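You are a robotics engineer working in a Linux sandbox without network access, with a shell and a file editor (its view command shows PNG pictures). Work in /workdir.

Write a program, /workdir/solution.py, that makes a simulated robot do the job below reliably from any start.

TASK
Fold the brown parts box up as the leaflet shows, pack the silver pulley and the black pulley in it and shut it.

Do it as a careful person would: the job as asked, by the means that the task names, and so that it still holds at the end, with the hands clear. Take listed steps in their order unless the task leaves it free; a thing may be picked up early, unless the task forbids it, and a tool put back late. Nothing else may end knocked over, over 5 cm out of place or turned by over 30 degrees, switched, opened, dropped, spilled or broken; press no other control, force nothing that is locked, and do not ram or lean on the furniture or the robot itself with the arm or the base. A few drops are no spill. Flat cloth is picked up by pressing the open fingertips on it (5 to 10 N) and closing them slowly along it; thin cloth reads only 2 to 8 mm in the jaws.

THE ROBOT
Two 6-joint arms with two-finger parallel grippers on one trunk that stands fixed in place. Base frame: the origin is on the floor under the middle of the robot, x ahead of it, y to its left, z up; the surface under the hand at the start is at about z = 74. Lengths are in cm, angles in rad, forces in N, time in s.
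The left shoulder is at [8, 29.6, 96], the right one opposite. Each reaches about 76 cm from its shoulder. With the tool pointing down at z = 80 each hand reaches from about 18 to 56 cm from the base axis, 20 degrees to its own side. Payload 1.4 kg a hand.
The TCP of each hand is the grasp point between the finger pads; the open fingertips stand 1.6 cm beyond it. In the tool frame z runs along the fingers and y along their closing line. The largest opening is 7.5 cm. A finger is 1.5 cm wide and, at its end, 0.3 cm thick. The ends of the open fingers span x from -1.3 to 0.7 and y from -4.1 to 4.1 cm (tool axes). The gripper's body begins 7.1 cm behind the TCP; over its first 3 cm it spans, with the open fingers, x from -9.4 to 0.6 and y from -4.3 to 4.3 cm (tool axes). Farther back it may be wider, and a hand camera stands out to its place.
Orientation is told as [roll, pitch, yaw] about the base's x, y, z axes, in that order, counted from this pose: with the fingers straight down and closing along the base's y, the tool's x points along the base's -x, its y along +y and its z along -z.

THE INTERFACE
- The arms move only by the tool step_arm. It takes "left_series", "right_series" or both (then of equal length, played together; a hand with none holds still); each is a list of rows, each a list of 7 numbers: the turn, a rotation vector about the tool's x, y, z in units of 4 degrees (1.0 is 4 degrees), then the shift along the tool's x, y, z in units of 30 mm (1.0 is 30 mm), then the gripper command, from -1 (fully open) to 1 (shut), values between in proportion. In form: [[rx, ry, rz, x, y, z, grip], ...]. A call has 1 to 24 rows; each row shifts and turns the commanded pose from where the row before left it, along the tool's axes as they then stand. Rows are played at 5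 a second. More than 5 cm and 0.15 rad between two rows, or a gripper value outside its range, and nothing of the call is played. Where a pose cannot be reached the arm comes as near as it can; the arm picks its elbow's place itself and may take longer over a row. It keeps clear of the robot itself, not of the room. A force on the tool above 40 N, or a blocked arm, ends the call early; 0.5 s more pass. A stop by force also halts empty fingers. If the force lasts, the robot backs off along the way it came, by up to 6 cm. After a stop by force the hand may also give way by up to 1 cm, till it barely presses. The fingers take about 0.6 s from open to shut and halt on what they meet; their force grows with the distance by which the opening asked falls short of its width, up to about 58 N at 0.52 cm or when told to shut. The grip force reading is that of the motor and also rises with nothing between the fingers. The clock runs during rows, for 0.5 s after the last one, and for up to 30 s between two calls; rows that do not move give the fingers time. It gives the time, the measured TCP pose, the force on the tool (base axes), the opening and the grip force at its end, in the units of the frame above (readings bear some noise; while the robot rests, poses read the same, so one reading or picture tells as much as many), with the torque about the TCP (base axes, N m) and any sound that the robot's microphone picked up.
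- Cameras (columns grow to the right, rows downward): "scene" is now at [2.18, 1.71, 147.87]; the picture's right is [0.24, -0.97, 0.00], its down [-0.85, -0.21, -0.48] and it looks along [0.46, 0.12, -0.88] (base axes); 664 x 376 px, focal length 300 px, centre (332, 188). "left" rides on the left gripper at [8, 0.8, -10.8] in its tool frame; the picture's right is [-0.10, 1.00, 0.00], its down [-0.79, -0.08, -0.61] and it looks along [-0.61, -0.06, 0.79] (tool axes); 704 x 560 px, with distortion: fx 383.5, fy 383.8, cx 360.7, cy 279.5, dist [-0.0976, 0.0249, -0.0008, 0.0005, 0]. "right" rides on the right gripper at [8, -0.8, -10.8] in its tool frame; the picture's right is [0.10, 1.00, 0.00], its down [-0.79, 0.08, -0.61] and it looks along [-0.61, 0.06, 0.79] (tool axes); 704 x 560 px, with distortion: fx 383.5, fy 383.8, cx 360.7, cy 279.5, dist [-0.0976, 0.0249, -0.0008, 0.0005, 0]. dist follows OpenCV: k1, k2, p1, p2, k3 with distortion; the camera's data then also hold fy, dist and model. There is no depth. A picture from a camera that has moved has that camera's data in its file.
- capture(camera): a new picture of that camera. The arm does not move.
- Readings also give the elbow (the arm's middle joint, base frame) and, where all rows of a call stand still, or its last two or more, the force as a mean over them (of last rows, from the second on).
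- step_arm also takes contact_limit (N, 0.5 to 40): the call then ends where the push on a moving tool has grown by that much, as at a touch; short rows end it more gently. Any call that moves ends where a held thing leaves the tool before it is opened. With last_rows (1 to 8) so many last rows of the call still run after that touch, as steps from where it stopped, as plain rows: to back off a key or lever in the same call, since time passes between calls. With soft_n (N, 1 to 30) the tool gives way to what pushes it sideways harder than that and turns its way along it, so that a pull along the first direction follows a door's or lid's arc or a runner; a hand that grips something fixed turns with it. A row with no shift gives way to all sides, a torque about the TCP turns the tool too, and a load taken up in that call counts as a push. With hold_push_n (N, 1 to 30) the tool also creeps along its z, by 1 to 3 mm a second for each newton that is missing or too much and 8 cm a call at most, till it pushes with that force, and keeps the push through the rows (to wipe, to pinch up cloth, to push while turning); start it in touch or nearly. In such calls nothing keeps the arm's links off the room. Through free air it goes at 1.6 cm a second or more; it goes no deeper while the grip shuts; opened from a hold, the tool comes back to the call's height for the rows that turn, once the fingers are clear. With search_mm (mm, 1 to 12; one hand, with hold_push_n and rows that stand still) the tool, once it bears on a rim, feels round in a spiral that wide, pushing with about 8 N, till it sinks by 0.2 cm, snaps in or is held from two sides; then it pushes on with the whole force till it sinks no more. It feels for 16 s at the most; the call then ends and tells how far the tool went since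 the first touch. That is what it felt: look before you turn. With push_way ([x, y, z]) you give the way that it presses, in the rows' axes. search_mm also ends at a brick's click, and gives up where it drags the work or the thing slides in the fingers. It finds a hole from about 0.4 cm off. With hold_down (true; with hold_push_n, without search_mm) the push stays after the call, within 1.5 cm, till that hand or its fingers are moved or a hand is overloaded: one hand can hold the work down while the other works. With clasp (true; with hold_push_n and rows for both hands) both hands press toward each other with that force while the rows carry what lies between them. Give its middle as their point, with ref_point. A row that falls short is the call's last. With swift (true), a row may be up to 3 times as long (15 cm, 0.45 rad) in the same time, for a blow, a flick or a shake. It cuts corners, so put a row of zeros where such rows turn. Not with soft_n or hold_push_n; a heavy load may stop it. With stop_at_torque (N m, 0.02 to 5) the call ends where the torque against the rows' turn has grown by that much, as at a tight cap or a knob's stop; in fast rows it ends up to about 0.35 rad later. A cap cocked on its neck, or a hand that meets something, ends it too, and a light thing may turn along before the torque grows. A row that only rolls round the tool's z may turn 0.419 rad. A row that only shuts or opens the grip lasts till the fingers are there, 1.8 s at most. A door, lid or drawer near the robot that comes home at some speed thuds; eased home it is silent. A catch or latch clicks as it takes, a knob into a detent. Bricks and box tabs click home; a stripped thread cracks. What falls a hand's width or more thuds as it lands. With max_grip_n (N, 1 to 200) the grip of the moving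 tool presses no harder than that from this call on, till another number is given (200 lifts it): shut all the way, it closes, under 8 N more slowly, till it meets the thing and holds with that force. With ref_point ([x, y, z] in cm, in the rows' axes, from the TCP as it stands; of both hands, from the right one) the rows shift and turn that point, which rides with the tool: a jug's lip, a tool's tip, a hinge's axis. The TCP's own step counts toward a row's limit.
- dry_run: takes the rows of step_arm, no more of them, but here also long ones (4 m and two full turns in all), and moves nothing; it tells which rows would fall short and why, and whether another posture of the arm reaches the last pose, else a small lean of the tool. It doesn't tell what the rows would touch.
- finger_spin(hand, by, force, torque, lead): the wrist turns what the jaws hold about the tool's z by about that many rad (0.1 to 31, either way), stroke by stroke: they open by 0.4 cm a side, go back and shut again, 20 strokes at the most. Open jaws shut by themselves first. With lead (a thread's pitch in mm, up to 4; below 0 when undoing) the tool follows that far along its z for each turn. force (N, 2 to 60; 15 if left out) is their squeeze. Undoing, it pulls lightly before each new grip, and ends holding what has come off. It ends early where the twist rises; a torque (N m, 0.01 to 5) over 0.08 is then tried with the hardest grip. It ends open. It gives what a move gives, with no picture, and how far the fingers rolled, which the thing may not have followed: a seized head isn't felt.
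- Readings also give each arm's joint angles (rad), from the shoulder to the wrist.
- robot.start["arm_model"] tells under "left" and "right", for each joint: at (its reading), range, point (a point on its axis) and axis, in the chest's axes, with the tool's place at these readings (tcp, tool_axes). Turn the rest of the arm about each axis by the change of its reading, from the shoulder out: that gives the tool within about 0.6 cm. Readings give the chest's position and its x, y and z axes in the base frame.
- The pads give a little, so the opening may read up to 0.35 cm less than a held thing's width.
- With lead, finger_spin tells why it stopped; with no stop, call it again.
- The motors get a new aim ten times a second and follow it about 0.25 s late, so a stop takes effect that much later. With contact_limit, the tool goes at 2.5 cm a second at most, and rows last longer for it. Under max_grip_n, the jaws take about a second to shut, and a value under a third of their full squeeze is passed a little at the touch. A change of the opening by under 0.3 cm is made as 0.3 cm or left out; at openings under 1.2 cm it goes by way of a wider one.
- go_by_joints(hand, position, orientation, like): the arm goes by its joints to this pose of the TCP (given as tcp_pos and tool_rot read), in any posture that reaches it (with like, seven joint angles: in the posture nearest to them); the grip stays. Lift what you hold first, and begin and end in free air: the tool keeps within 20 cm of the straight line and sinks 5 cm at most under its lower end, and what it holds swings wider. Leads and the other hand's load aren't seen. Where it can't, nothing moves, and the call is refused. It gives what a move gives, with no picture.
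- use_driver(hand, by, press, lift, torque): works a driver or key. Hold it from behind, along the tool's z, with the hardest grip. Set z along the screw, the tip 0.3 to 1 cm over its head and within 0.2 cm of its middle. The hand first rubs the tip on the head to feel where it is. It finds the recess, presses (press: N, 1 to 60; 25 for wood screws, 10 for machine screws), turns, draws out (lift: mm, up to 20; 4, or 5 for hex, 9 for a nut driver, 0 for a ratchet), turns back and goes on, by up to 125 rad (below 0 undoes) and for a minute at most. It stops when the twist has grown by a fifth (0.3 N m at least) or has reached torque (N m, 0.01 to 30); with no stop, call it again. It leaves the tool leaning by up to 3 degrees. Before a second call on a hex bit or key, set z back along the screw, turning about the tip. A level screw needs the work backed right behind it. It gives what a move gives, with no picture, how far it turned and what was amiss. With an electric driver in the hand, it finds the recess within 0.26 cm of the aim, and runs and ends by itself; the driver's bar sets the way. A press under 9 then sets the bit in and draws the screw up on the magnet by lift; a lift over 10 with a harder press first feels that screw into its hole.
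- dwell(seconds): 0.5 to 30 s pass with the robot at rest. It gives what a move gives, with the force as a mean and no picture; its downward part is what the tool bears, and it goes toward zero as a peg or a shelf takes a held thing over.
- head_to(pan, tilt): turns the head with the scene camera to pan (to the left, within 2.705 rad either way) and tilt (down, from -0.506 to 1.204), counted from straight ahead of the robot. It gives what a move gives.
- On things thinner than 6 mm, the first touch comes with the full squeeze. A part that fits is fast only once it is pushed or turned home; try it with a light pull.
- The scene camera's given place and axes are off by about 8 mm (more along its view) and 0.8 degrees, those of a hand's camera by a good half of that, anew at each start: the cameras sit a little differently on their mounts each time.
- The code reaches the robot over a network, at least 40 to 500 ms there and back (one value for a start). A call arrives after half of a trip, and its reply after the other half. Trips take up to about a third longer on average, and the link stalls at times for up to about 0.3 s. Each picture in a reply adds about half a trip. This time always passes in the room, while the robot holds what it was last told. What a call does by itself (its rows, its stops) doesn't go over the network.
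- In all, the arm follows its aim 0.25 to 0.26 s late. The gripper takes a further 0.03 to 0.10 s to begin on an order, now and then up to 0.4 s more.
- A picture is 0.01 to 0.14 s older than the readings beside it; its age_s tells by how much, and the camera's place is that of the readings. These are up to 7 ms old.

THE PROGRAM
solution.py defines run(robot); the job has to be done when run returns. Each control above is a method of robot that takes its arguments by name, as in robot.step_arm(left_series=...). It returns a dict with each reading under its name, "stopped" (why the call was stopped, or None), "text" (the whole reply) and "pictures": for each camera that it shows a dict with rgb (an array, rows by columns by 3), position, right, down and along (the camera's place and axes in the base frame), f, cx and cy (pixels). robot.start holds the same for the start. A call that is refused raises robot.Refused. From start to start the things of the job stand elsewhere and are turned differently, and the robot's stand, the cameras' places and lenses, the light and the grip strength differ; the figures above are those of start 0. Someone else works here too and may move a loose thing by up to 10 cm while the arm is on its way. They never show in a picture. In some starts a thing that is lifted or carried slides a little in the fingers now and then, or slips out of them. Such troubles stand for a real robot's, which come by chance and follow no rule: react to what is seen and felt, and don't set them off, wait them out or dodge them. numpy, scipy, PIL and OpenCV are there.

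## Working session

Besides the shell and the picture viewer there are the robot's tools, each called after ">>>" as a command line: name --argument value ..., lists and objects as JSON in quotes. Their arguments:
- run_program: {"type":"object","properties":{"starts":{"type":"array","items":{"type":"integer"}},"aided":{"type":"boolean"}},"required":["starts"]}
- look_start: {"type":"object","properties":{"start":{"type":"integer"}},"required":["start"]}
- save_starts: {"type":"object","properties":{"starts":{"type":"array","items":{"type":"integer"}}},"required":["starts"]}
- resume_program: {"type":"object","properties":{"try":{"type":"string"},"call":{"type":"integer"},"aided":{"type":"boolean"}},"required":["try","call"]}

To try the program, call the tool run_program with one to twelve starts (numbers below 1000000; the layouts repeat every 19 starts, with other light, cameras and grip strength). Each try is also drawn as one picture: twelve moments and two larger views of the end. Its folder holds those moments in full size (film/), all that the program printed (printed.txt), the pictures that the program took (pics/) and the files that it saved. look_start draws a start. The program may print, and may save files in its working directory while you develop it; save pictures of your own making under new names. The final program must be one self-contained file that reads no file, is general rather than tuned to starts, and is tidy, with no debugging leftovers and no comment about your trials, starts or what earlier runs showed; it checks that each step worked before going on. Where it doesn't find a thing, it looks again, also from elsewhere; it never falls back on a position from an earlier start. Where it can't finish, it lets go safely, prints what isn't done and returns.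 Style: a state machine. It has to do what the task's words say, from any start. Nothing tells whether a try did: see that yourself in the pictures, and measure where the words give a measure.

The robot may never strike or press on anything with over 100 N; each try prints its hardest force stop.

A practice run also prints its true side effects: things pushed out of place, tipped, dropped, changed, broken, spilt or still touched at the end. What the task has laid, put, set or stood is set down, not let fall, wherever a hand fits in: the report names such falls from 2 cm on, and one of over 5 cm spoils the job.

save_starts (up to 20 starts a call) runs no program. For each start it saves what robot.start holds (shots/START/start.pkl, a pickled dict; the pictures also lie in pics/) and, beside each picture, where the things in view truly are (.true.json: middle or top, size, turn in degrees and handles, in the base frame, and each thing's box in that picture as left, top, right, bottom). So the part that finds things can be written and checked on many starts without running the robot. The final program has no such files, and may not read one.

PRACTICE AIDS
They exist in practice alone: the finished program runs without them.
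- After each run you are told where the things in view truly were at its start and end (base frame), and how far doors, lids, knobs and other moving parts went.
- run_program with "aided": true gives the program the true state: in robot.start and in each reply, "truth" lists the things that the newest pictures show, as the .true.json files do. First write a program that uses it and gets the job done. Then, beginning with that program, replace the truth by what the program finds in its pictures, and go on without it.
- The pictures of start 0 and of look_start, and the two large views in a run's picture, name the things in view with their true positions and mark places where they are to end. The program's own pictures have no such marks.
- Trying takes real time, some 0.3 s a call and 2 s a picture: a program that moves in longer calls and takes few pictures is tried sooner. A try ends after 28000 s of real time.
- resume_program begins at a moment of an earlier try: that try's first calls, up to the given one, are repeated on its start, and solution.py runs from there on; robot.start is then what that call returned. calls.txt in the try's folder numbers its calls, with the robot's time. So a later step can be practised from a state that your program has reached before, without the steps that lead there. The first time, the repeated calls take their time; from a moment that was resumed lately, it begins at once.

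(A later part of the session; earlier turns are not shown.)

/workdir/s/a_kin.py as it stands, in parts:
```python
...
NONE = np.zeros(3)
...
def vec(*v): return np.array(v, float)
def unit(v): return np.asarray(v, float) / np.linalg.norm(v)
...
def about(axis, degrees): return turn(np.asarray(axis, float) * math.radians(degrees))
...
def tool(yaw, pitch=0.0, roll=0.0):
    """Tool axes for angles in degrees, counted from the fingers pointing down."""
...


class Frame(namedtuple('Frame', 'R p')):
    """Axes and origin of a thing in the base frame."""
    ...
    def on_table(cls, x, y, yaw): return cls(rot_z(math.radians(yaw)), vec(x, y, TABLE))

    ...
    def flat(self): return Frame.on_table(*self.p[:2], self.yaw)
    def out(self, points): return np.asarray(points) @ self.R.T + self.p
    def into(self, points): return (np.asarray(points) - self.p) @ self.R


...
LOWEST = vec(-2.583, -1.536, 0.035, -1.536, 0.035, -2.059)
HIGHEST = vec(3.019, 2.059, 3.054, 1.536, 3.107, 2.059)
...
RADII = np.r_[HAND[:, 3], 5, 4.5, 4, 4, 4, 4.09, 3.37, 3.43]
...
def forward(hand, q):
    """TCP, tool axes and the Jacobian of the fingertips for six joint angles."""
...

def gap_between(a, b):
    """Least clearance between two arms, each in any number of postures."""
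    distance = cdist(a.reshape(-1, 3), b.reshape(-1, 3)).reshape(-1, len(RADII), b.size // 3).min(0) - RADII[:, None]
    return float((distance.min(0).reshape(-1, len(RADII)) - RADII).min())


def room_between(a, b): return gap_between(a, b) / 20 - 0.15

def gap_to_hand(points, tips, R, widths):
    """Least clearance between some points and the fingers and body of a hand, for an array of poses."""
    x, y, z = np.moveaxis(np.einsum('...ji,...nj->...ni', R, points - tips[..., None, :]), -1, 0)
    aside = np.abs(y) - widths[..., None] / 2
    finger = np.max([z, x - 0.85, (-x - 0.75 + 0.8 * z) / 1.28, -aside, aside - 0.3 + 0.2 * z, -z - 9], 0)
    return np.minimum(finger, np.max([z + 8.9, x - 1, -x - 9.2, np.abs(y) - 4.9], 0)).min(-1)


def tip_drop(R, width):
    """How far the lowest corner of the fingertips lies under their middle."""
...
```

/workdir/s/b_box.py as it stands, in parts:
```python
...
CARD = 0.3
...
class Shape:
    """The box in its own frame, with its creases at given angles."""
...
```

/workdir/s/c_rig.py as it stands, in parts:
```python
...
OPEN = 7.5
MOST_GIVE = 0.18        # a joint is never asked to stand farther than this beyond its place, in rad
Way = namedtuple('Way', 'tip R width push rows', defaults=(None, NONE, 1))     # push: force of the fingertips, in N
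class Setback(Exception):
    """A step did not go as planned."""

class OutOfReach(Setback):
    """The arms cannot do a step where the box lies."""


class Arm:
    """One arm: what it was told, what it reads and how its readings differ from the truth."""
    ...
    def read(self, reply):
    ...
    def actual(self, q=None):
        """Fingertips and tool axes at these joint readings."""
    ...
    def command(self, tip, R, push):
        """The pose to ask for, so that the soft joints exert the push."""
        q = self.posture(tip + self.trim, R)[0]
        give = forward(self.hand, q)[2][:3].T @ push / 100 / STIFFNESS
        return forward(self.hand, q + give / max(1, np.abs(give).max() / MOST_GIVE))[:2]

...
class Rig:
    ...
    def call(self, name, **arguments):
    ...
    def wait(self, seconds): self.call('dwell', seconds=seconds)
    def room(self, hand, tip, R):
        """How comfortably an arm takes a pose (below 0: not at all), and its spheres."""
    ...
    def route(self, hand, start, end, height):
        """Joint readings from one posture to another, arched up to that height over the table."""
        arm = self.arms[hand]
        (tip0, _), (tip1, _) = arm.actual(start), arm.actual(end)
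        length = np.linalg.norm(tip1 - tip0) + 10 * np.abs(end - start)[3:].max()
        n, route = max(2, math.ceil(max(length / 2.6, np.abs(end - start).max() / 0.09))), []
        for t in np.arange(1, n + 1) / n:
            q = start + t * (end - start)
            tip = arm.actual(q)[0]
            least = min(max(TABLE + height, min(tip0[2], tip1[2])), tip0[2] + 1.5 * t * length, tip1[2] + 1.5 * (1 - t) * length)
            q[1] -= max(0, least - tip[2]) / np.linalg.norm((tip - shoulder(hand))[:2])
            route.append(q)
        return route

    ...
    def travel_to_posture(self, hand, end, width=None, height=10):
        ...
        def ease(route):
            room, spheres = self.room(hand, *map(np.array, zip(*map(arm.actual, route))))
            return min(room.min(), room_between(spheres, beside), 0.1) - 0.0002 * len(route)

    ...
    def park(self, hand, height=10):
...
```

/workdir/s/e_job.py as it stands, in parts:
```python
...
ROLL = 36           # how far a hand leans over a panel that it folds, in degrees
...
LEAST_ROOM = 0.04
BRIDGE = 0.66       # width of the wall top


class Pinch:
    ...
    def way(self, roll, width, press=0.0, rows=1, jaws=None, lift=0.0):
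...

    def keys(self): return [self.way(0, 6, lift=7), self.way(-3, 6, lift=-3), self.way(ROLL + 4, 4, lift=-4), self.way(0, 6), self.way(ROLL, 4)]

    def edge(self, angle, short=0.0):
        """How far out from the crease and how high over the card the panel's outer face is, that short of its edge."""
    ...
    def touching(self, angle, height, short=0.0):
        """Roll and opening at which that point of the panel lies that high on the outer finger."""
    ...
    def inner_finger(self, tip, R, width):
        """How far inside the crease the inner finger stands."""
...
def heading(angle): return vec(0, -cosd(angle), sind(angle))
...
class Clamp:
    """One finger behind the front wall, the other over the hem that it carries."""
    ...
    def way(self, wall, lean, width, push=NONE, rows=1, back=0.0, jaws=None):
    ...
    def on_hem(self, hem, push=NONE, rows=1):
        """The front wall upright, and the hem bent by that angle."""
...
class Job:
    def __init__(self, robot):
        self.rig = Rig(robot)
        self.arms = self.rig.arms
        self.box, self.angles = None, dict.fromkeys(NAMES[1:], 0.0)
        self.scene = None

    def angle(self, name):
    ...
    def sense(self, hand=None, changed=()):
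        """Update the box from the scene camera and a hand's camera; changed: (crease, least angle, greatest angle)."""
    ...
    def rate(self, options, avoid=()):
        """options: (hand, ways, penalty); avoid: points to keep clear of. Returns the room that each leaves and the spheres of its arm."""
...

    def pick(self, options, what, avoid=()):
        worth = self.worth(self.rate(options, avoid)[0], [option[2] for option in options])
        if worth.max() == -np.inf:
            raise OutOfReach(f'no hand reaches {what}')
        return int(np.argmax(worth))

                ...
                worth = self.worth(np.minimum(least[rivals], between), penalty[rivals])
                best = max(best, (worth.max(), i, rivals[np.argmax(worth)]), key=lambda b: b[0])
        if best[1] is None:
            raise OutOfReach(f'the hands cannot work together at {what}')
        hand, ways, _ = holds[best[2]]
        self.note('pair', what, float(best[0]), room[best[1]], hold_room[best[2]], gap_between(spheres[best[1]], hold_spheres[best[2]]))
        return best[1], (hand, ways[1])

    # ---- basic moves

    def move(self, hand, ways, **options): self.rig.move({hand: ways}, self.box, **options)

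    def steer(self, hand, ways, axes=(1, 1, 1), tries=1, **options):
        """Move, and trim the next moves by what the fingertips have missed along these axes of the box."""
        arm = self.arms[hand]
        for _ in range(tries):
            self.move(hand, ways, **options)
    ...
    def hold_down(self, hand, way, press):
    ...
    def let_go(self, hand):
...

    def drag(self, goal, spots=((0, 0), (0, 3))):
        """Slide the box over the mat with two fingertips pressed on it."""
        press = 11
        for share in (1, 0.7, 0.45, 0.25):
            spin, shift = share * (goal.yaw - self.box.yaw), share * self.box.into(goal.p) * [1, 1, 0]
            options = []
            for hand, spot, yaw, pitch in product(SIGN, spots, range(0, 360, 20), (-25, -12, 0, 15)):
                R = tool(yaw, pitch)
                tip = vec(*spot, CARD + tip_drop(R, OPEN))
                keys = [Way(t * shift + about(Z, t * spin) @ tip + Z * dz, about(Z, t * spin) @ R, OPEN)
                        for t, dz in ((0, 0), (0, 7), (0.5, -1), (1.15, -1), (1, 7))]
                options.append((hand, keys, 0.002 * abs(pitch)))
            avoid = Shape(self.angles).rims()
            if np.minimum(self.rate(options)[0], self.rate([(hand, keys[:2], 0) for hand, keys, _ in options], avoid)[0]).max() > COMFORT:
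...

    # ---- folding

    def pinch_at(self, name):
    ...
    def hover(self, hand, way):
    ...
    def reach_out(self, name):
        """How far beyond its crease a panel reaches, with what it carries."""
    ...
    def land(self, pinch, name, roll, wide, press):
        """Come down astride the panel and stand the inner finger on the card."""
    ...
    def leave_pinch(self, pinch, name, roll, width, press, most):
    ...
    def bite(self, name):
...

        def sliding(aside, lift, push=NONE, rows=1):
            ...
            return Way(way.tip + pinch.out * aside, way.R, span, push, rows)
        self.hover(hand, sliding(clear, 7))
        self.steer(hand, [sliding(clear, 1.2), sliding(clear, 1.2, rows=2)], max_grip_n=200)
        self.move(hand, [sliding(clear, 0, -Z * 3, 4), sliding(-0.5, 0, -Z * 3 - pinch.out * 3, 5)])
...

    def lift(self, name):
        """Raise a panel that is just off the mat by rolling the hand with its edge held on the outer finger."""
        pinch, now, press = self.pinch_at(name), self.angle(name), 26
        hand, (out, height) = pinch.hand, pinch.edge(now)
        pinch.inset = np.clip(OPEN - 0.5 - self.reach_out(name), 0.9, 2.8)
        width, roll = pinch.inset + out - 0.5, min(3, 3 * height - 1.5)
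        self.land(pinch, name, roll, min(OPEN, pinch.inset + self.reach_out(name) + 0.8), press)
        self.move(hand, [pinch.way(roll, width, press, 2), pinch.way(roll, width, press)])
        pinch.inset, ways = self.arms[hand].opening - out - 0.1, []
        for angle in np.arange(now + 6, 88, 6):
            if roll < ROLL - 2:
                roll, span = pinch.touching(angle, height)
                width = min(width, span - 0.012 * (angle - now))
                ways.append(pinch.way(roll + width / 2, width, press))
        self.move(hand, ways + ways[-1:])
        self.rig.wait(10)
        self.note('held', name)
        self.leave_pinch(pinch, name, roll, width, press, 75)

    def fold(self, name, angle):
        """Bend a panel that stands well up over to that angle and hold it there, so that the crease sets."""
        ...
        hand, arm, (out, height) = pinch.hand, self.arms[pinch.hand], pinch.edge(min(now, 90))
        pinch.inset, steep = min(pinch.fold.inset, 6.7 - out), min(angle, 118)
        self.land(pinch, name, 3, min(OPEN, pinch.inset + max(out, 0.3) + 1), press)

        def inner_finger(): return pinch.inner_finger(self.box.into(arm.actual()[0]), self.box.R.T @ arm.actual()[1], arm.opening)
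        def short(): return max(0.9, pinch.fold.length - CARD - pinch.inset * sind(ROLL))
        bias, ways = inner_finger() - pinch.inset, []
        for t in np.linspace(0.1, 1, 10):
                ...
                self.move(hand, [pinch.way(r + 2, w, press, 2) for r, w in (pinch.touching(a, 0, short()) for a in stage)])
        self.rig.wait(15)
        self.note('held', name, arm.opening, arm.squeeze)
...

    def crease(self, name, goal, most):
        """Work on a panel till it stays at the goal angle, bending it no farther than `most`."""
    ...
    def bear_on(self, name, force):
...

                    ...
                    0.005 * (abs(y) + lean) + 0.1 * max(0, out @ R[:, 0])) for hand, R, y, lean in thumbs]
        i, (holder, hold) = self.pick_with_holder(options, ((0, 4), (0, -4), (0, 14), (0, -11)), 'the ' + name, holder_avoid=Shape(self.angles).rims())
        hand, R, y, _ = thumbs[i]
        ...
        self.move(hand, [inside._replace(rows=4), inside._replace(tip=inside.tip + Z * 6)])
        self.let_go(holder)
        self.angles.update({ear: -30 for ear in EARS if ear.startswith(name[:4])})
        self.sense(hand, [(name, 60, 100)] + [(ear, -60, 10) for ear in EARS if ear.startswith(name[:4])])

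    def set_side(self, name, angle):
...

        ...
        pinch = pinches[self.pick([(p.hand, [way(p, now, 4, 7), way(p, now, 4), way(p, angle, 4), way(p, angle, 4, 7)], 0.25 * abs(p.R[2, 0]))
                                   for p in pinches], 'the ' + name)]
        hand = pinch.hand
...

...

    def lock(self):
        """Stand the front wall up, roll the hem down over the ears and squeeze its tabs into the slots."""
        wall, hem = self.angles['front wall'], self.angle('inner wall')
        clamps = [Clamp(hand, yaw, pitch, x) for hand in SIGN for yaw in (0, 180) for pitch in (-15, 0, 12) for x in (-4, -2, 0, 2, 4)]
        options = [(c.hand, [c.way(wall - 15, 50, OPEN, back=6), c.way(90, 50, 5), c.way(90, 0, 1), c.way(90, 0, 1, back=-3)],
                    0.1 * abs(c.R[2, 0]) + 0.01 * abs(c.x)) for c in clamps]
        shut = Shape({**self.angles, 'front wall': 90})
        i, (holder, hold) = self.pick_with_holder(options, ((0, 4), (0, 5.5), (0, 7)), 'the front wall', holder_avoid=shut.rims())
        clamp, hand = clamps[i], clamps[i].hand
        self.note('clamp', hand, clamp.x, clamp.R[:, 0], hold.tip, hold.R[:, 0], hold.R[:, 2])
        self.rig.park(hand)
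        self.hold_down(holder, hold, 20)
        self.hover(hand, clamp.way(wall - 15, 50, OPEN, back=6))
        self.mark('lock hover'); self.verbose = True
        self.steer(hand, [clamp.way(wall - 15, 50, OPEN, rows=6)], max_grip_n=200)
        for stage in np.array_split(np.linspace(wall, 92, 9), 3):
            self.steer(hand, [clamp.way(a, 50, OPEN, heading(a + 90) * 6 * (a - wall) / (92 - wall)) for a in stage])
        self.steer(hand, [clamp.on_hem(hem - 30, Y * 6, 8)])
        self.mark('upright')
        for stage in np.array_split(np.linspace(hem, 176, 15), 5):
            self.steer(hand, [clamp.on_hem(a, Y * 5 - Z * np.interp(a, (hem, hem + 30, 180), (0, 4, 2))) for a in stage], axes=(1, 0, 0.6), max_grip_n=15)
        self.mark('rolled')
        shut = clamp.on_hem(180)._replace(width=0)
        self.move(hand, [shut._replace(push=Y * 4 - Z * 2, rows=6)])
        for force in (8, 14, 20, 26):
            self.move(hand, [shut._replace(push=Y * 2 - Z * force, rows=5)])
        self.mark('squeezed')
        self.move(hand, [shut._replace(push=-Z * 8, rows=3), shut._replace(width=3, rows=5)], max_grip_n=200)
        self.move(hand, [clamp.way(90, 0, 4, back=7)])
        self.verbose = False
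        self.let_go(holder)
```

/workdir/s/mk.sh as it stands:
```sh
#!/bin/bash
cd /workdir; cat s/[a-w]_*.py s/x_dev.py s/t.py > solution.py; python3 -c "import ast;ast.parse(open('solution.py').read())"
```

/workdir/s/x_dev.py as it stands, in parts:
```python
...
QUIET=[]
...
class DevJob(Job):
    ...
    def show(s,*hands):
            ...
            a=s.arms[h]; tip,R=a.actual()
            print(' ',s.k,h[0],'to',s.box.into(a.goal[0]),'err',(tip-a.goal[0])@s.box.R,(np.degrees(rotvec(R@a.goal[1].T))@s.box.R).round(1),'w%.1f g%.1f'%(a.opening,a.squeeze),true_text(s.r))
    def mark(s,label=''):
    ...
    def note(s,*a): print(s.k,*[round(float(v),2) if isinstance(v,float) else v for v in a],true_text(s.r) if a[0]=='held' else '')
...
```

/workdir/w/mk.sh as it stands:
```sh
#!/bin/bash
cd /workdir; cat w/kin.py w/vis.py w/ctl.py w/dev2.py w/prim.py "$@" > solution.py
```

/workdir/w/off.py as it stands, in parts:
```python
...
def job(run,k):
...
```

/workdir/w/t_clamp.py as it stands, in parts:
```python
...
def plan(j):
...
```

View /workdir/w/a.png

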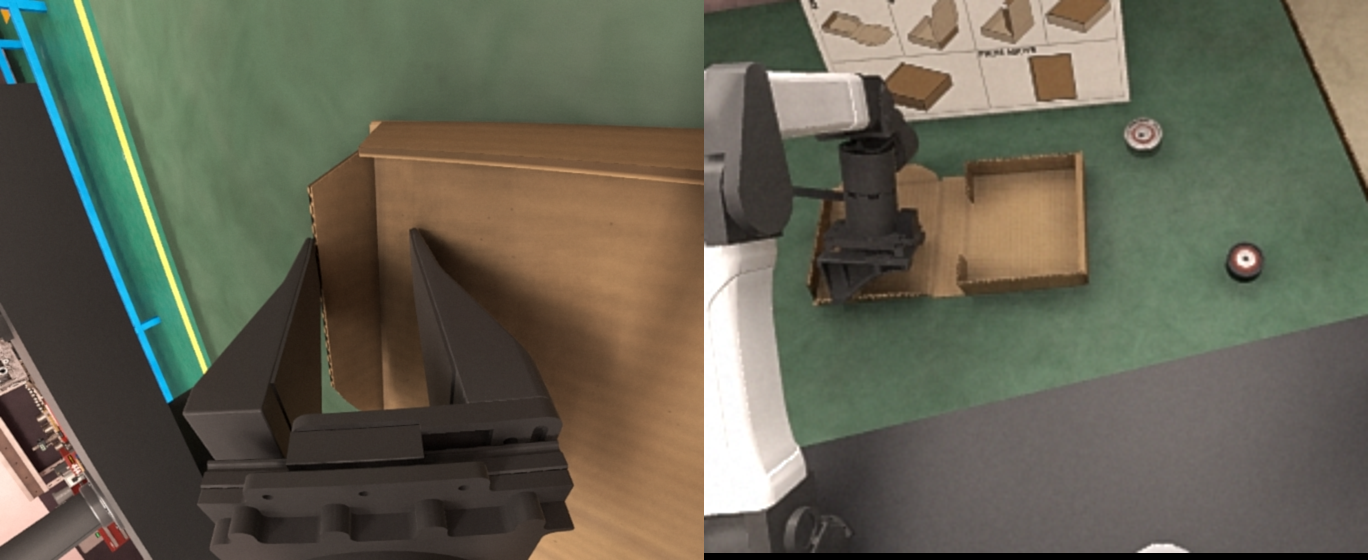

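```bash
cd /workdir; python3 - <<'EOF'
s=open('s/e_job.py').read()
def sub(a,b,new):
    global s
    i=s.index(a); k=s.index(b,i); s=s[:i]+new+s[k:]
sub("    def pick(self, options, what","    # ---- basic moves",'''    def best(self, options, avoid=()):
        worth = self.worth(self.rate(options, avoid)[0], [option[2] for option in options])
        return worth.max(), int(np.argmax(worth))

    def best_pair(self, first, second, avoid=(), second_avoid=()):
        """The best two options, one for each hand, that keep clear of each other."""
        (room, spheres), (room2, spheres2) = self.rate(first, avoid), self.rate(second, second_avoid)
        hands2, penalty2 = np.array([option[0] for option in second]), np.array([option[2] for option in second])
        best = (-np.inf, None)
        for i in np.argsort(-self.worth(room, [option[2] for option in first]))[:150]:
            least, penalty = np.minimum(room[i], room2), first[i][2] + penalty2
            rivals = np.nonzero((hands2 != first[i][0]) & (self.worth(least, penalty) > best[0] + 0.003))[0]
            if len(rivals):
                worth = self.worth(np.minimum(least[rivals], rooms_between(spheres[i], spheres2[rivals])), penalty[rivals])
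                best = max(best, (worth.max(), (i, rivals[np.argmax(worth)])), key=lambda b: b[0])
        return best

    def choose(self, plan, what, good=0.1):
        """The choice that a plan makes. Where it would be cramped, the box is first slid to a place that suits it."""
        for _ in range(3):
            (worth, choice), here = plan(), self.box
            if worth >= good:
                break

            def merit(place):
                self.box = Frame.on_table(*place)
                moved = np.linalg.norm(self.box.p[:2] - here.p[:2]) + abs(place[2] - here.yaw) / 4
                return plan()[0] - 0.002 * moved if self.fits(self.box) else -np.inf
            place, best = max(((p, merit(p)) for p in (vec(*here.p[:2], here.yaw), self.home)), key=lambda b: b[1])
            for step, factors in ((2 * X, (-3, -2, -1, 1, 2, 3)), (3 * Y, (-2, -1, 1, 2)), (8 * Z, (-1, 1))):
                if best < good + 0.03:
                    place, best = max([(place, best)] + [(place + k * step, merit(place + k * step)) for k in factors], key=lambda b: b[1])
            self.box = here
            self.note('relocate', what, float(worth), place, float(best))
            if not best > worth + 0.04:
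                break
            self.drag(Frame.on_table(*place))
        else:
            worth, choice = plan()
        if worth == -np.inf:
            raise Setback(f'the hands do not reach {what}')
        self.note('worth', what, float(worth))
        return choice

    def fits(self, box): return True

    def pick(self, options, what, avoid=(), good=0.1): return self.choose(lambda: self.best(options, avoid), what, good)

    def pick_with_holder(self, options, spots, what, good=0.05):
        """The best option together with a pose in which the other hand holds the box down."""
        holds = [(hand, [Way(vec(*spot, CARD + tip_drop(R, OPEN) + dz), R, OPEN) for dz in (7, 0, -3)], 0.001 * abs(pitch))
                 for yaw in range(0, 360, 30) for pitch in (-28, -14, 0, 12, 24) for R in [tool(yaw, pitch)] for spot in spots for hand in SIGN]
        rims = Shape(self.angles).rims()
        i, j = self.choose(lambda: self.best_pair(options, holds, second_avoid=rims), what, good)
        return i, (holds[j][0], holds[j][1][1])

''')
sub("    def drag(self, goal","    # ---- folding",'''    def drag(self, goal):
        """Slide the box over the mat with fingertips pressed on it: with one hand, or with both to turn it."""
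        press, rims, self.box = 11, Shape(self.angles).rims(), self.box.flat()
        lid = ((0, 20), (4, 17), (-4, 17)) if self.angles['back wall'] < 5 else ()
        for share, both in ((1, True), (0.6, True), (1, False), (0.35, True), (0.7, False), (0.45, False), (0.25, False)):
            spin, shift = share * (goal.yaw - self.box.yaw), share * self.box.into(goal.p) * [1, 1, 0]
            if both and (abs(spin) < 3 or not lid):
                continue
            spin = spin if both else np.clip(spin, *np.linalg.norm(shift) * vec(-2, 2))

            def options(spots):
                return [(hand, [Way(t * shift + about(Z, t * spin) @ vec(*spot, CARD + tip_drop(R, OPEN) + dz), about(Z, t * spin) @ R, OPEN)
                                for t, dz in ((0, 0), (0, 7), (0.5, -1), (1.1, -1), (1, 7))], 0.001 * abs(pitch))
                        for yaw in range(0, 360, 30) for pitch in (-25, -12, 0, 15) for R in [tool(yaw, pitch)] for spot in spots for hand in SIGN]

            def clear(options): return [option for option, room in zip(options, self.rate([(h, keys[:2], 0) for h, keys, _ in options], rims)[0]) if room > 0.1]
            lists = [clear(options(spots)) for spots in ([((0, 0), (0, -3), (3, -2), (-3, -2)), lid] if both else [((0, 0), (0, 3), (3, 0), (-3, 0)) + lid])]
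            worth, choice = -np.inf, None
            if all(lists):
                worth, choice = self.best_pair(*lists) if both else self.best(*lists)
            if worth > 0.06:
                break
        if worth == -np.inf:
            raise Setback('the hands do not reach the box')
        plans = {options[i][0]: options[i][1] for options, i in zip(lists, np.atleast_1d(choice))}
        self.note('drag', share, both, float(worth), {h: k[0].tip for h, k in plans.items()})
        for hand in SIGN:
            self.rig.park(hand)
        for hand, keys in plans.items():
            self.hold_down(hand, keys[0], press)
        ends = {hand: keys[-1].tip - Z * 7 for hand, keys in plans.items()}
        pulls = {hand: (ends[hand] - keys[0].tip) / max(2, np.linalg.norm(ends[hand] - keys[0].tip)) * 0.45 * press - Z * press for hand, keys in plans.items()}
        steps = np.linspace(0, 1, 3 + int(max(np.linalg.norm(ends[hand] - keys[0].tip) for hand, keys in plans.items()) + abs(spin) / 4))
        self.rig.move({hand: [Way(t * shift + about(Z, t * spin) @ keys[0].tip, about(Z, t * spin) @ keys[0].R, push=pulls[hand], rows=1 if t else 4) for t in steps]
                       for hand, keys in plans.items()}, self.box)
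        self.rig.move({hand: [Way(ends[hand] + (ends[hand] - self.box.into(self.arms[hand].actual()[0])) * [1, 1, 0], keys[-1].R, push=pulls[hand], rows=3),
                              Way(ends[hand], keys[-1].R, push=-Z * press, rows=3)] for hand, keys in plans.items()}, self.box)
        for hand in plans:
            self.let_go(hand)
            self.rig.park(hand)
        self.box = Frame(self.box.R @ about(Z, 0.85 * spin), self.box.out(0.9 * shift))
        self.sense()

''')
sub("        bias, ways = inner_finger() - pinch.inset, []","        self.rig.wait(15)",'''        def touching(at):
            if at > 120:
                return pinch.touching(at, 0, short())
            roll, width = pinch.touching(at, np.interp(at, (min(now + 30, 90), 120), (height, short())))
            return min(roll, ROLL), width
        bias = inner_finger() - pinch.inset
        for stage in np.array_split(np.linspace(now + 5, angle, int((angle - now) / 5)), int((angle - now) / 17)):
            pinch.inset = min(inner_finger() - bias, pinch.inset)
            self.move(hand, [pinch.way(roll + 2, width, press, 2) for roll, width in map(touching, stage)])
        roll, width = touching(angle)
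''')
s=s.replace("pinch.inset, steep = min(pinch.fold.inset, 6.7 - out), min(angle, 118)","pinch.inset = min(pinch.fold.inset, 6.7 - out)")
s=s.replace("self.hover(hand, sliding(clear, 7))","self.hover(hand, pinch.way(0, span, lift=7))")
s=s.replace("self.steer(hand, [sliding(clear, 1.2), sliding(clear, 1.2, rows=2)], max_grip_n=200)","self.steer(hand, [sliding(clear, 5), sliding(clear, 1.2), sliding(clear, 1.2, rows=2)], max_grip_n=200)")
s=s.replace("self.way(-3, 6, lift=-3)","self.way(-6, 6, lift=-2)")
s=s.replace(", 'the ' + name, holder_avoid=Shape(self.angles).rims())",", 'the ' + name)")
s=s.replace("        self.scene = None\n","        self.scene, self.home = None, vec(41, 8, 0)\n")
sub("    def lock(self):","        self.let_go(holder)\n\x00" if False else "        self.verbose = False\n",'''    def lock(self):
        """Stand the front wall up and roll the hem down over the ears with one hand. The other holds the box down
        meanwhile, and then presses on the wall top till the tabs click into their slots."""
        wall, hem = self.angles['front wall'], self.angle('inner wall')
        clamps = [Clamp(hand, yaw, pitch, x) for hand in SIGN for yaw in (0, 180) for pitch in (-30, -20, -10, 12, 24) for x in (-6, -4, 4, 6)]
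        options = [(c.hand, [c.way(wall - 15, 50, OPEN, back=6), c.way(90, 50, 5), c.way(90, 0, 1), c.way(90, 0, 1, back=-3)], 0.0) for c in clamps]
        presses = [(hand, [Way(vec(x * share, y, z + tip_drop(R, 0)), R, 0.0) for share, y, z in ((0.6, 1, 7.3), (0.6, 1, CARD), (1, -7.5, 6.5), (1, -7.5, 2.5))], 0.001 * lean)
                   for hand in SIGN for R, lean in upright_tools((0, 14, 28)) for x in (-7, -5, 5, 7)]
        i, j = self.choose(lambda: self.best_pair(options, presses), 'the front wall', 0.1)
        clamp, hand, (presser, (_, hold, over, _), _) = clamps[i], clamps[i].hand, presses[j]
        self.note('clamp', hand, clamp.x, clamp.R[:, 0], hold.tip, hold.R[:, 0], hold.R[:, 2])
        self.rig.park(hand)
        self.hold_down(presser, hold, 20)
        self.hover(hand, clamp.way(wall - 15, 50, OPEN, back=6))
        self.steer(hand, [clamp.way(wall - 15, 50, OPEN, rows=6)], max_grip_n=200)
        for stage in np.array_split(np.linspace(wall, 92, 12), 4):
            self.steer(hand, [clamp.way(a, 50, OPEN, heading(a + 90) * 6 * (a - wall) / (92 - wall)) for a in stage])
        self.steer(hand, [clamp.on_hem(hem - 30, Y * 6, 8)])
        self.mark('upright')
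        for stage in np.array_split(np.linspace(hem, 176, 15), 5):
            self.steer(hand, [clamp.on_hem(a, Y * 5 - Z * np.interp(a, (hem, hem + 30, 180), (0, 4, 2))) for a in stage], axes=(1, 0.3, 0.6), max_grip_n=15)
        shut = clamp.on_hem(180, Y * 2 - Z * 5, 6)._replace(width=0)
        self.steer(hand, [shut], axes=(1, 1, 0))
        self.mark('clamped')
        self.let_go(presser)
        self.steer(presser, [over, over._replace(tip=over.tip - Z * 1.3, rows=3)], tries=2, max_grip_n=200)
        top = over._replace(tip=over.tip - Z * 2.5)
        for force in (8, 18, 25, 29):
            self.move(presser, [top._replace(push=-unit(Z - top.R[:, 2] * [0.4, 0.4, 0]) * force, rows=5)])
        self.rig.wait(4)
        self.mark('pressed')
        self.move(presser, [top._replace(rows=5), over, over._replace(tip=hold.tip + Z * 7)])
        self.move(hand, [shut._replace(push=NONE, width=3)], max_grip_n=200)
        self.move(hand, [clamp.way(90, 0, 4, back=7)])
''')
s=s.replace("        self.verbose = False\n        self.let_go(holder)\n","")
open('s/e_job.py','w').write(s)
s=open('s/a_kin.py').read()
sub("def gap_between(a, b):","def gap_to_hand",'''def rooms_between(arm, others):
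    """The room that an arm leaves to each of several others; any of them may take a number of postures."""
    distance = cdist(arm.reshape(-1, 3), others.reshape(-1, 3)).reshape(-1, len(RADII), others.size // 3).min(0) - RADII[:, None]
    return (distance.min(0).reshape(len(others), -1, len(RADII)) - RADII).min((1, 2)) / 20 - 0.15


''')
open('s/a_kin.py','w').write(s)
s=open('s/c_rig.py').read()
s=s.replace("room_between(spheres, beside)","rooms_between(spheres, beside[None])[0]")
s=s.replace("        return forward(self.hand, q + give / max(1, np.abs(give).max() / MOST_GIVE))[:2]","        return forward(self.hand, np.clip(q + give / max(1, np.abs(give).max() / MOST_GIVE), LOWEST + 0.02, HIGHEST - 0.02))[:2]")
s=s.replace("            route.append(q)\n","            route.append(np.clip(q, LOWEST + 0.02, HIGHEST - 0.02))\n")
s=s.replace('''

class OutOfReach(Setback):
    """The arms cannot do a step where the box lies."""
''','')
open('s/c_rig.py','w').write(s)
EOF
tail -5 s/e_job.py; cat > s/t.py <<'EOF'
def run(robot):
    j=DevJob(robot,'102',553); QUIET[:]='LBE','RBE','LS','RS','LFE','RFE','FW','WT','IW','FL'; j.home=vec(41,8,0)
    j.crease('left wing',86,160)
    j.crease('right wing',86,160)
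EOF
sh s/mk.sh; cat > w/e.py <<'EOF'
exec(open('/workdir/w/off.py').read())
j=job('102',577); j.box=j.box.flat(); j.rig.park=lambda h:0; j.home=vec(41,8,0)
class Stop(Exception): pass
def hd(*a): raise Stop
j.hold_down=hd
for n in ('left wing','right wing'):
    t=time.time()
    try: j.pinch_at(n)
    except Stop as e: print(e)
    print(time.time()-t)
j=job('098',439); j.box=j.box.flat(); j.rig.park=lambda h:0; j.home=vec(41,8,0); j.hold_down=hd
t=time.time()
try: j.lock()
except Stop: print(time.time()-t)
EOF
python3 w/e.py
```

```text
        self.rig.wait(4)
        self.mark('pressed')
        self.move(presser, [top._replace(rows=5), over, over._replace(tip=hold.tip + Z * 7)])
        self.move(hand, [shut._replace(push=NONE, width=3)], max_grip_n=200)
        self.move(hand, [clamp.way(90, 0, 4, back=7)])
577 relocate the left wing -0.02 [41.  8.  0.] 0.19 
577 drag 1 True 0.22 {'right': array([-3. , -2. ,  0.3]), 'left': array([ 0. , 20. ,  0.3])} 

0.253828763961792
577 worth the right wing 0.22 
577 pinch right wing left [ 8.68 23.3   0.3 ] 0.0 
0.038754940032958984
439 worth the front wall 0.12 
439 clamp right -4 [-0.87  0.   -0.5 ] [4.2  1.   0.62] [-0.5   0.76 -0.41] [-0.   -0.47 -0.88] 
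0.3402214050292969
```

>>> resume_program --try "102_start6" --call 553 --aided true

```text
start 6: the program crashed; ended at 1792 s after 145 calls; force stops 0; side effects: none; picture: runs/106_start6/film.png
truly, at the start (base frame, cm): brown parts box middle [34.8, 3.3, 74.1], turned -19.0 degrees; silver pulley middle [51.8, -10.0, 75.3], turned 134.0 degrees; brown parts box inside top [34.9, 3.5, 74.3], turned -19.0 degrees; black pulley middle [29.3, -18.9, 75.3], turned 109.0 degrees; brown parts box left back ear middle [27.6, 16.4, 74.1], turned to 0.0 degrees (shut 90.0, open 0.0); brown parts box back wall middle [38.1, 12.9, 74.1], turned to -0.0 degrees (shut 90.0, open 0.0); brown parts box left side middle [24.3, 6.9, 74.1], turned to 0.0 degrees (shut 90.0, open 0.0); brown parts box left lid wing middle [31.7, 25.5, 74.1], turned to 0.0 degrees (shut 90.0, open 0.0); brown parts box lid middle [41.2, 22.0, 74.1], turned to 0.0 degrees (shut 90.0, open 0.0); brown parts box inner wall middle [30.1, -10.5, 74.1], turned to 0.0 degrees (shut 90.0, open 0.0); brown parts box right back ear middle [48.6, 9.3, 74.1], turned to 0.0 degrees (shut 90.0, open 0.0); brown parts box left front ear middle [21.0, -2.8, 74.1], turned to 0.0 degrees (shut 90.0, open 0.0); brown parts box wall top middle [30.8, -8.4, 74.1], turned to 0.0 degrees (shut 90.0, open 0.0); brown parts box front wall middle [31.6, -6.3, 74.1], turned to -0.0 degrees (shut 90.0, open 0.0); brown parts box right side middle [45.3, -0.3, 74.1], turned to 0.0 degrees (shut 90.0, open 0.0); brown parts box right lid wing middle [50.9, 19.0, 74.1], turned to 0.0 degrees (shut 90.0, open 0.0)
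truly, at the end (base frame, cm): brown parts box middle [37.5, 6.1, 74.2], turned 7.0 degrees; silver pulley middle [51.8, -10.0, 75.3], turned 133.0 degrees; brown parts box inside top [37.4, 6.3, 74.3], turned 7.0 degrees; black pulley middle [29.3, -18.9, 75.3], turned 109.0 degrees; brown parts box right lid wing middle [44.8, 27.2, 75.1], turned to 41.1 degrees (shut 90.0, open 0.0); brown parts box lid flap middle [34.2, 33.0, 75.7], turned to 99.8 degrees (shut 90.0, open 0.0); brown parts box lid middle [35.1, 25.7, 74.1], turned to 0.0 degrees (shut 90.0, open 0.0); brown parts box right back ear middle [43.4, 14.6, 76.0], turned to 93.3 degrees (shut 90.0, open 0.0); brown parts box back wall middle [36.2, 16.2, 74.2], turned to -0.0 degrees (shut 90.0, open 0.0); brown parts box left lid wing middle [26.3, 24.9, 75.6], turned to 86.9 degrees (shut 90.0, open 0.0); brown parts box right side middle [46.5, 7.2, 76.1], turned to 91.9 degrees (shut 90.0, open 0.0); brown parts box left back ear middle [29.7, 13.2, 76.0], turned to 87.3 degrees (shut 90.0, open 0.0); brown parts box left side middle [28.5, 5.0, 76.1], turned to 91.9 degrees (shut 90.0, open 0.0); leaflet middle [71.7, 10.3, 87.3], turned -97.0 degrees; brown parts box inner wall middle [38.4, -1.3, 76.2], turned to 96.5 degrees (shut 90.0, open 0.0); brown parts box wall top middle [38.4, -1.7, 78.1], turned to 82.4 degrees (shut 90.0, open 0.0)
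truly, parts that move: brown parts box left back ear turns from 90 (shut) to 0 (open) degrees: 0 at the start, 0 to 87.5 on the way, 87.3 at the end; brown parts box back wall turns from 90 (shut) to 0 (open) degrees: -0 at the start, -0.1 to -0 on the way, -0 at the end; brown parts box left side turns from 90 (shut) to 0 (open) degrees: 0 at the start, 0 to 91.9 on the way, 91.9 at the end; brown parts box left lid wing turns from 90 (shut) to 0 (open) degrees: 0 at the start, 0 to 150.1 on the way, 86.9 at the end; brown parts box lid turns from 90 (shut) to 0 (open) degrees: 0 at the start, 0 to 0.1 on the way, 0 at the end; brown parts box inner wall turns from 90 (shut) to 0 (open) degrees: 0 at the start, 0 to 96.5 on the way, 96.5 at the end; brown parts box right back ear turns from 90 (shut) to 0 (open) degrees: 0 at the start, 0 to 93.4 on the way, 93.3 at the end; brown parts box left front ear turns from 90 (shut) to 0 (open) degrees: 0 at the start, 0 to 0 on the way, 0 at the end
1] 322/0.65 557/0.50 BAD RS 87 true 92
640 held right wing LW=87 RW=22 B(40.4,7.7,74.2,-2.0,0)
  see 643 left [-0.12  0.17 -0.23] 296/0.63 562/0.49 RW=23
MARK 643 right wing LW=87 RW=22 B(40.4,7.7,74.2,-2.0,0)
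643 worth the right wing 0.22 
643 pinch right wing left [ 8.68 23.3   0.3 ] 0.0 
  see 646 left [-0.1   0.26 -0.39] 344/0.60 563/0.47 BAD RS 88 true 92
650 held right wing LW=87 RW=24 B(40.0,7.4,74.2,0.0,0)
  see 653 left [-0.07  0.21 -0.19] 310/0.65 562/0.52 RW=25 BAD FW 86 true 89
MARK 653 right wing LW=87 RW=24 B(39.9,7.4,74.2,0.0,0)
653 worth the right wing 0.22 
653 pinch right wing left [ 8.68 23.3   0.3 ] 0.0 
  see 656 left [-0.14  0.24 -0.35] 398/0.50 639/0.44 BAD LBE 91 true 87 BAD RS 87 true 92
660 held right wing LW=87 RW=52 B(39.6,7.1,74.2,2.0,0)
  see 663 left [-0.12  0.22 -0.26] 360/0.50 649/0.46 RW=28 BAD LBE 93 true 87 BAD RS 88 true 92
MARK 663 right wing LW=87 RW=26 B(39.5,7.1,74.2,2.0,0)
663 worth the right wing 0.22 
663 pinch right wing left [ 8.68 23.3   0.3 ] 0.0 
  see 666 left [-0.15  0.23 -0.4 ] 399/0.50 645/0.44 BAD LBE 94 true 87 BAD RS 87 true 92
670 held right wing LW=87 RW=55 B(39.1,6.7,74.2,5.0,0)
  see 673 left [-0.09  0.22 -0.25] 378/0.52 652/0.45 RW=29 BAD LBE 94 true 87
MARK 673 right wing LW=87 RW=28 B(39.1,6.7,74.2,5.0,0)
673 worth the right wing 0.22 
673 pinch right wing left [ 8.68 23.3   0.3 ] 0.0 
  see 676 left [-0.14  0.25 -0.44] 400/0.50 644/0.45 BAD RS 88 true 92 BAD WT 82 true 82 BAD IW 92 true 96
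680 held right wing LW=87 RW=65 B(38.9,6.5,74.2,6.0,0)
  see 683 left [-0.21  0.23 -0.26] 378/0.51 654/0.39 RW=39
MARK 683 right wing LW=87 RW=36 B(38.9,6.5,74.2,6.0,0)
683 worth the right wing 0.22 
683 pinch right wing left [ 8.68 23.3   0.3 ] 0.0 
  see 686 left [-0.3   0.13 -0.37] 444/0.46 628/0.41 BAD RS 88 true 92
695 held right wing 1.28 29.5 LW=87 RW=77 B(37.7,6.4,74.2,6.0,0)
  see 698 left [-0.19  0.21 -0.3 ] 397/0.52 654/0.42 RW=44 BAD RS 88 true 92
MARK 698 right wing LW=87 RW=41 B(37.5,6.1,74.2,7.0,0)
Traceback (most recent call last):
  File "solution.py", line 1223, in run
    j.crease('right wing',86,160)
    ~~~~~~~~^^^^^^^^^^^^^^^^^^^^^
  File "solution.py", line 998, in crease
    raise Setback(f'the {name} does not stay up')
<run_path>.Setback: the right wing does not stay up
```

```bash
cd /workdir; cut -c1-150 runs/106*/printed.txt | head -22
```

```text
553 worth the left wing 0.1 
553 pinch left wing left [-8.68 23.3   0.3 ] 12.0 
565 held left wing 1.24 18.4 LW=75 B(42.1,8.3,74.2,-10.0,0)
  see 568 left [-0.46  0.09 -0.54] 352/0.42 429/0.53 LW=42
MARK 568 left wing LW=40 B(42.1,8.1,74.2,-11.0,0)
568 relocate the left wing 0.01 [41.  8.  0.] 0.19 
568 drag 1 True 0.22 {'right': array([-3. , -2. ,  0.3]), 'left': array([ 0. , 20. ,  0.3])} 
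  see 582 None [-0.03 -0.03  0.  ] 637/0.51 BAD FL 94 true 100
582 relocate the left wing 0.05 [41.  8.  0.] 0.2 
582 drag 1 True 0.22 {'right': array([-3. , -2. ,  0.3]), 'left': array([ 0. , 20. ,  0.3])} 
  see 595 None [-0.04 -0.05  0.  ] 638/0.51 BAD FL 93 true 100
595 worth the left wing 0.11 
595 pinch left wing left [-8.68 22.05  0.3 ] 0.0 
  see 598 left [-0.44  0.03 -0.38] 359/0.49 500/0.60 BAD RS 88 true 92
607 held left wing 1.51 0.2 LW=150 B(41.0,8.0,74.2,-5.0,0)
  see 610 left [-0.37  0.13 -0.48] 279/0.43 431/0.58 LW=88
MARK 610 left wing LW=87 B(41.0,8.0,74.2,-5.0,0)
610 worth the right wing 0.22 
610 pinch right wing left [ 8.68 23.3   0.3 ] 0.0 
618 held right wing 0.0 LW=87 RW=4 B(41.0,8.1,74.2,-6.0,0)
  see 621 left [-0.1   0.19 -0.32] 323/0.64 561/0.52 RW=5
MARK 621 right wing LW=87 RW=4 B(40.8,8.1,74.2,-4.0,0)
```

```bash
cd /workdir; sed -i "s/'w%.1f g%.1f'%(a.opening,a.squeeze)/'w%.1f\/%.1f g%.1f'%(a.opening,a.width,a.squeeze),'F',(np.array(s.r[h+'_ft_force'])@s.box.R).round(0)/" s/x_dev.py; sed -i "s/if bad or changed or s.verbose or ag\[0\].mean()<0.3: print/if any(abs(a-b)>6 for a,b in bad.values()) or changed or s.verbose or ag[0].mean()<0.25: print/" s/x_dev.py
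cat > s/t.py <<'EOF'
def run(robot):
    j=DevJob(robot,'106',643); QUIET[:]='LBE','RBE','LS','RS','LFE','RFE','FW','WT','IW','FL','LW'
    self=j; name='right wing'
    pinch, now, press = self.pinch_at(name), self.angle(name), 26
    hand, (out, height) = pinch.hand, pinch.edge(now)
    pinch.inset = np.clip(OPEN - 0.5 - self.reach_out(name), 0.9, 2.8)
    width, roll = pinch.inset + out - 0.5, min(3, 3 * height - 1.5)
    self.land(pinch, name, roll, min(OPEN, pinch.inset + self.reach_out(name) + 0.8), press)
    j.verbose=True; j.show(hand); print(j.arms[hand].q, pinch.R.T)
    self.move(hand, [pinch.way(roll, width, press, 2), pinch.way(roll, width, press)])
    j.rig.call('capture',camera=hand)
    pinch.inset, ways = self.arms[hand].opening - out - 0.1, []
    for angle in np.arange(now + 6, 88, 6):
        if roll < ROLL - 2:
            roll, span = pinch.touching(angle, height)
            width = min(width, span - 0.012 * (angle - now))
            ways.append(pinch.way(roll + width / 2, width, press))
    for k in range(0,len(ways),2): self.move(hand, ways[k:k+2])
    j.rig.call('capture',camera=hand)
EOF
sh s/mk.sh
```

```text
(no output)
```

>>> resume_program --try "106_start6" --call 643 --aided true

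```text
start 6: the program ran to its end; ended at 1662 s after 12 calls; force stops 0; side effects: pk box lid is still touched; picture: runs/107_start6/film.png
truly, at the start (base frame, cm): brown parts box middle [34.8, 3.3, 74.1], turned -19.0 degrees; silver pulley middle [51.8, -10.0, 75.3], turned 134.0 degrees; brown parts box inside top [34.9, 3.5, 74.3], turned -19.0 degrees; black pulley middle [29.3, -18.9, 75.3], turned 109.0 degrees; brown parts box left back ear middle [27.6, 16.4, 74.1], turned to 0.0 degrees (shut 90.0, open 0.0); brown parts box back wall middle [38.1, 12.9, 74.1], turned to -0.0 degrees (shut 90.0, open 0.0); brown parts box left side middle [24.3, 6.9, 74.1], turned to 0.0 degrees (shut 90.0, open 0.0); brown parts box left lid wing middle [31.7, 25.5, 74.1], turned to 0.0 degrees (shut 90.0, open 0.0); brown parts box lid middle [41.2, 22.0, 74.1], turned to 0.0 degrees (shut 90.0, open 0.0); brown parts box inner wall middle [30.1, -10.5, 74.1], turned to 0.0 degrees (shut 90.0, open 0.0); brown parts box right back ear middle [48.6, 9.3, 74.1], turned to 0.0 degrees (shut 90.0, open 0.0); brown parts box left front ear middle [21.0, -2.8, 74.1], turned to 0.0 degrees (shut 90.0, open 0.0); brown parts box wall top middle [30.8, -8.4, 74.1], turned to 0.0 degrees (shut 90.0, open 0.0); brown parts box front wall middle [31.6, -6.3, 74.1], turned to -0.0 degrees (shut 90.0, open 0.0); brown parts box right side middle [45.3, -0.3, 74.1], turned to 0.0 degrees (shut 90.0, open 0.0); brown parts box right lid wing middle [50.9, 19.0, 74.1], turned to 0.0 degrees (shut 90.0, open 0.0)
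truly, at the end (base frame, cm): brown parts box middle [39.9, 7.4, 74.2], turned 0.0 degrees; silver pulley middle [51.8, -10.0, 75.3], turned 133.0 degrees; brown parts box inside top [39.9, 7.6, 74.3], turned 0.0 degrees; black pulley middle [29.3, -18.9, 75.3], turned 109.0 degrees; brown parts box right lid wing middle [49.9, 27.5, 74.8], turned to 25.6 degrees (shut 90.0, open 0.0); brown parts box lid middle [39.8, 27.2, 74.1], turned to 0.1 degrees (shut 90.0, open 0.0); brown parts box lid flap middle [39.8, 34.5, 75.7], turned to 99.8 degrees (shut 90.0, open 0.0); brown parts box right back ear middle [46.8, 15.2, 76.0], turned to 93.3 degrees (shut 90.0, open 0.0); brown parts box back wall middle [39.9, 17.6, 74.2], turned to -0.1 degrees (shut 90.0, open 0.0); brown parts box left lid wing middle [31.1, 27.4, 75.6], turned to 87.1 degrees (shut 90.0, open 0.0); brown parts box left back ear middle [33.0, 15.3, 76.0], turned to 87.4 degrees (shut 90.0, open 0.0); brown parts box right side middle [49.0, 7.5, 76.1], turned to 91.9 degrees (shut 90.0, open 0.0); brown parts box left side middle [30.9, 7.4, 76.1], turned to 91.9 degrees (shut 90.0, open 0.0); leaflet middle [71.7, 10.3, 87.3], turned -97.0 degrees; brown parts box wall top middle [40.0, -0.4, 78.1], turned to 82.4 degrees (shut 90.0, open 0.0)
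truly, parts that move: brown parts box left back ear turns from 90 (shut) to 0 (open) degrees: 0 at the start, 0 to 87.5 on the way, 87.4 at the end; brown parts box back wall turns from 90 (shut) to 0 (open) degrees: -0 at the start, -0.1 to -0 on the way, -0.1 at the end; brown parts box left side turns from 90 (shut) to 0 (open) degrees: 0 at the start, 0 to 91.9 on the way, 91.9 at the end; brown parts box left lid wing turns from 90 (shut) to 0 (open) degrees: 0 at the start, 0 to 150.1 on the way, 87.1 at the end; brown parts box lid turns from 90 (shut) to 0 (open) degrees: 0 at the start, 0 to 0.1 on the way, 0.1 at the end; brown parts box inner wall turns from 90 (shut) to 0 (open) degrees: 0 at the start, 0 to 96.4 on the way, 96.4 at the end; brown parts box right back ear turns from 90 (shut) to 0 (open) degrees: 0 at the start, 0 to 93.4 on the way, 93.3 at the end; brown parts box left front ear turns from 90 (shut) to 0 (open) degrees: 0 at the start, 0 to 0 on the way, 0 at the end
643 worth the right wing 0.22 
643 pinch right wing left [ 8.68 23.3   0.3 ] 0.0 
  647 l to [ 9.12 23.3   0.38] err [-0.43 -0.37 -0.44] [-0.   1.1 -0.3] w6.3/6.5 g0.1 F [ 4. -1. 26.] RW=22 B(40.4,7.7,74.2,-2.0,0)
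[ 0.08  0.89  1.47  0.79  1.54 -1.52] [[-0.  1.  0.]
 [ 1.  0.  0.]
 [ 0.  0. -1.]]
  648 l to [ 8.5  23.3   0.36] err [-0.19 -0.36 -0.39] [-0.   0.4 -0.2] w5.4/5.2 g11.4 F [ 3. -1. 25.] RW=24 B(40.4,7.7,74.2,-2.0,0)
  650 l to [ 8.79 23.3   0.7 ] err [-0.71 -0.35 -0.44] [-0.3  1.7 -0.2] w5.0/5.0 g2.9 F [ 4. -1. 27.] RW=37 B(40.3,7.7,74.2,-2.0,0)
  651 l to [ 8.57 23.3   0.92] err [-0.68 -0.33 -0.44] [-0.3  1.9 -0.1] w4.6/4.7 g0.7 F [ 4. -1. 26.] RW=48 B(40.3,7.7,74.2,-2.0,0)
  652 l to [ 8.3  23.3   1.09] err [-0.49 -0.38 -0.34] [-0.2  1.7 -0.2] w4.2/4.3 g0.1 F [ 2. -0. 20.] RW=51 B(40.2,7.6,74.2,-1.0,0)
  653 l to [ 8.   23.3   1.19] err [-0.25 -0.44 -0.24] [-0.1  1.1 -0.3] w3.8/3.8 g2.1 F [ 1.  0. 20.] RW=55 B(40.1,7.6,74.2,-1.0,0)
  654 l to [ 7.69 23.3   1.22] err [ 0.16 -0.42  0.02] [-0.3 -0.2 -0.1] w3.1/3.3 g0.0 F [ 2.  0. 11.] RW=26 B(39.9,7.4,74.2,0.0,0)
```

```bash
cd /workdir; python3 -c "
from PIL import Image
import glob
f=sorted(glob.glob('runs/107_start6/pics/*left.png'))[-2:]
o=Image.new('RGB',(1000,400))
for k,x in enumerate(f): o.paste(Image.open(x).crop((110,80,610,480)),(k*500,0))
o.save('w/a.png')"
```

```text
(no output)
```

View /workdir/w/a.png

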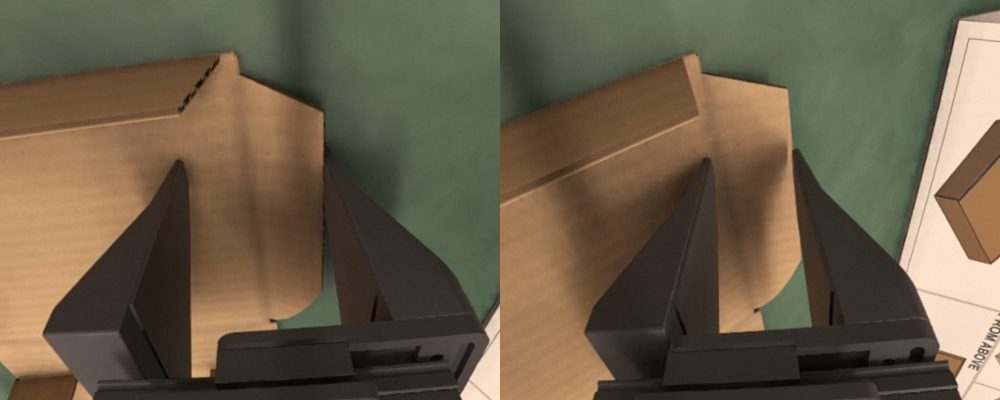

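```bash
cd /workdir; python3 - <<'EOF'
s=open('s/e_job.py').read()
def sub(a,b,new):
    global s
    i=s.index(a); k=s.index(b,i); s=s[:i]+new+s[k:]
sub("    def lift(self, name):","    def fold(self",'''    def lift(self, name):
        """Raise a panel that is just off the mat by rolling the hand with its edge held on the outer finger."""
        pinch, now, press = self.pinch_at(name), self.angle(name), 26
        hand, arm, height = pinch.hand, self.arms[pinch.hand], pinch.edge(now)[1]
        pinch.inset = np.clip(OPEN - 0.7 - self.reach_out(name), 0.9, pinch.fold.inset)
        roll = min(2, 3 * height - 1.5)
        self.land(pinch, name, roll, OPEN, press)
        width = pinch.inset + pinch.edge(now)[0]
        self.move(hand, [pinch.way(roll, width, press, 3, jaws=width - 1), pinch.way(roll, width, press, 4, jaws=width - 1)], max_grip_n=GRIP)
        for roll in range(8, 34, 5):
            width = arm.opening - 0.01 * roll
            self.move(hand, [pinch.way(roll, width, press, 4, jaws=width - 1)])
        self.rig.wait(10)
        self.note('held', name)
        self.leave_pinch(pinch, name, roll, arm.opening, press, 75)

''')
s=s.replace("BRIDGE = 0.66","GRIP=10\nBRIDGE = 0.66")
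open('s/e_job.py','w').write(s)
EOF
cat > s/t.py <<'EOF'
def run(robot):
    j=DevJob(robot,'106',643); QUIET[:]='LBE','RBE','LS','RS','LFE','RFE','FW','WT','IW','FL','LW'
    j.verbose=True
    j.lift('right wing'); j.mark('lift')
EOF
sh s/mk.sh
```

```text
(no output)
```

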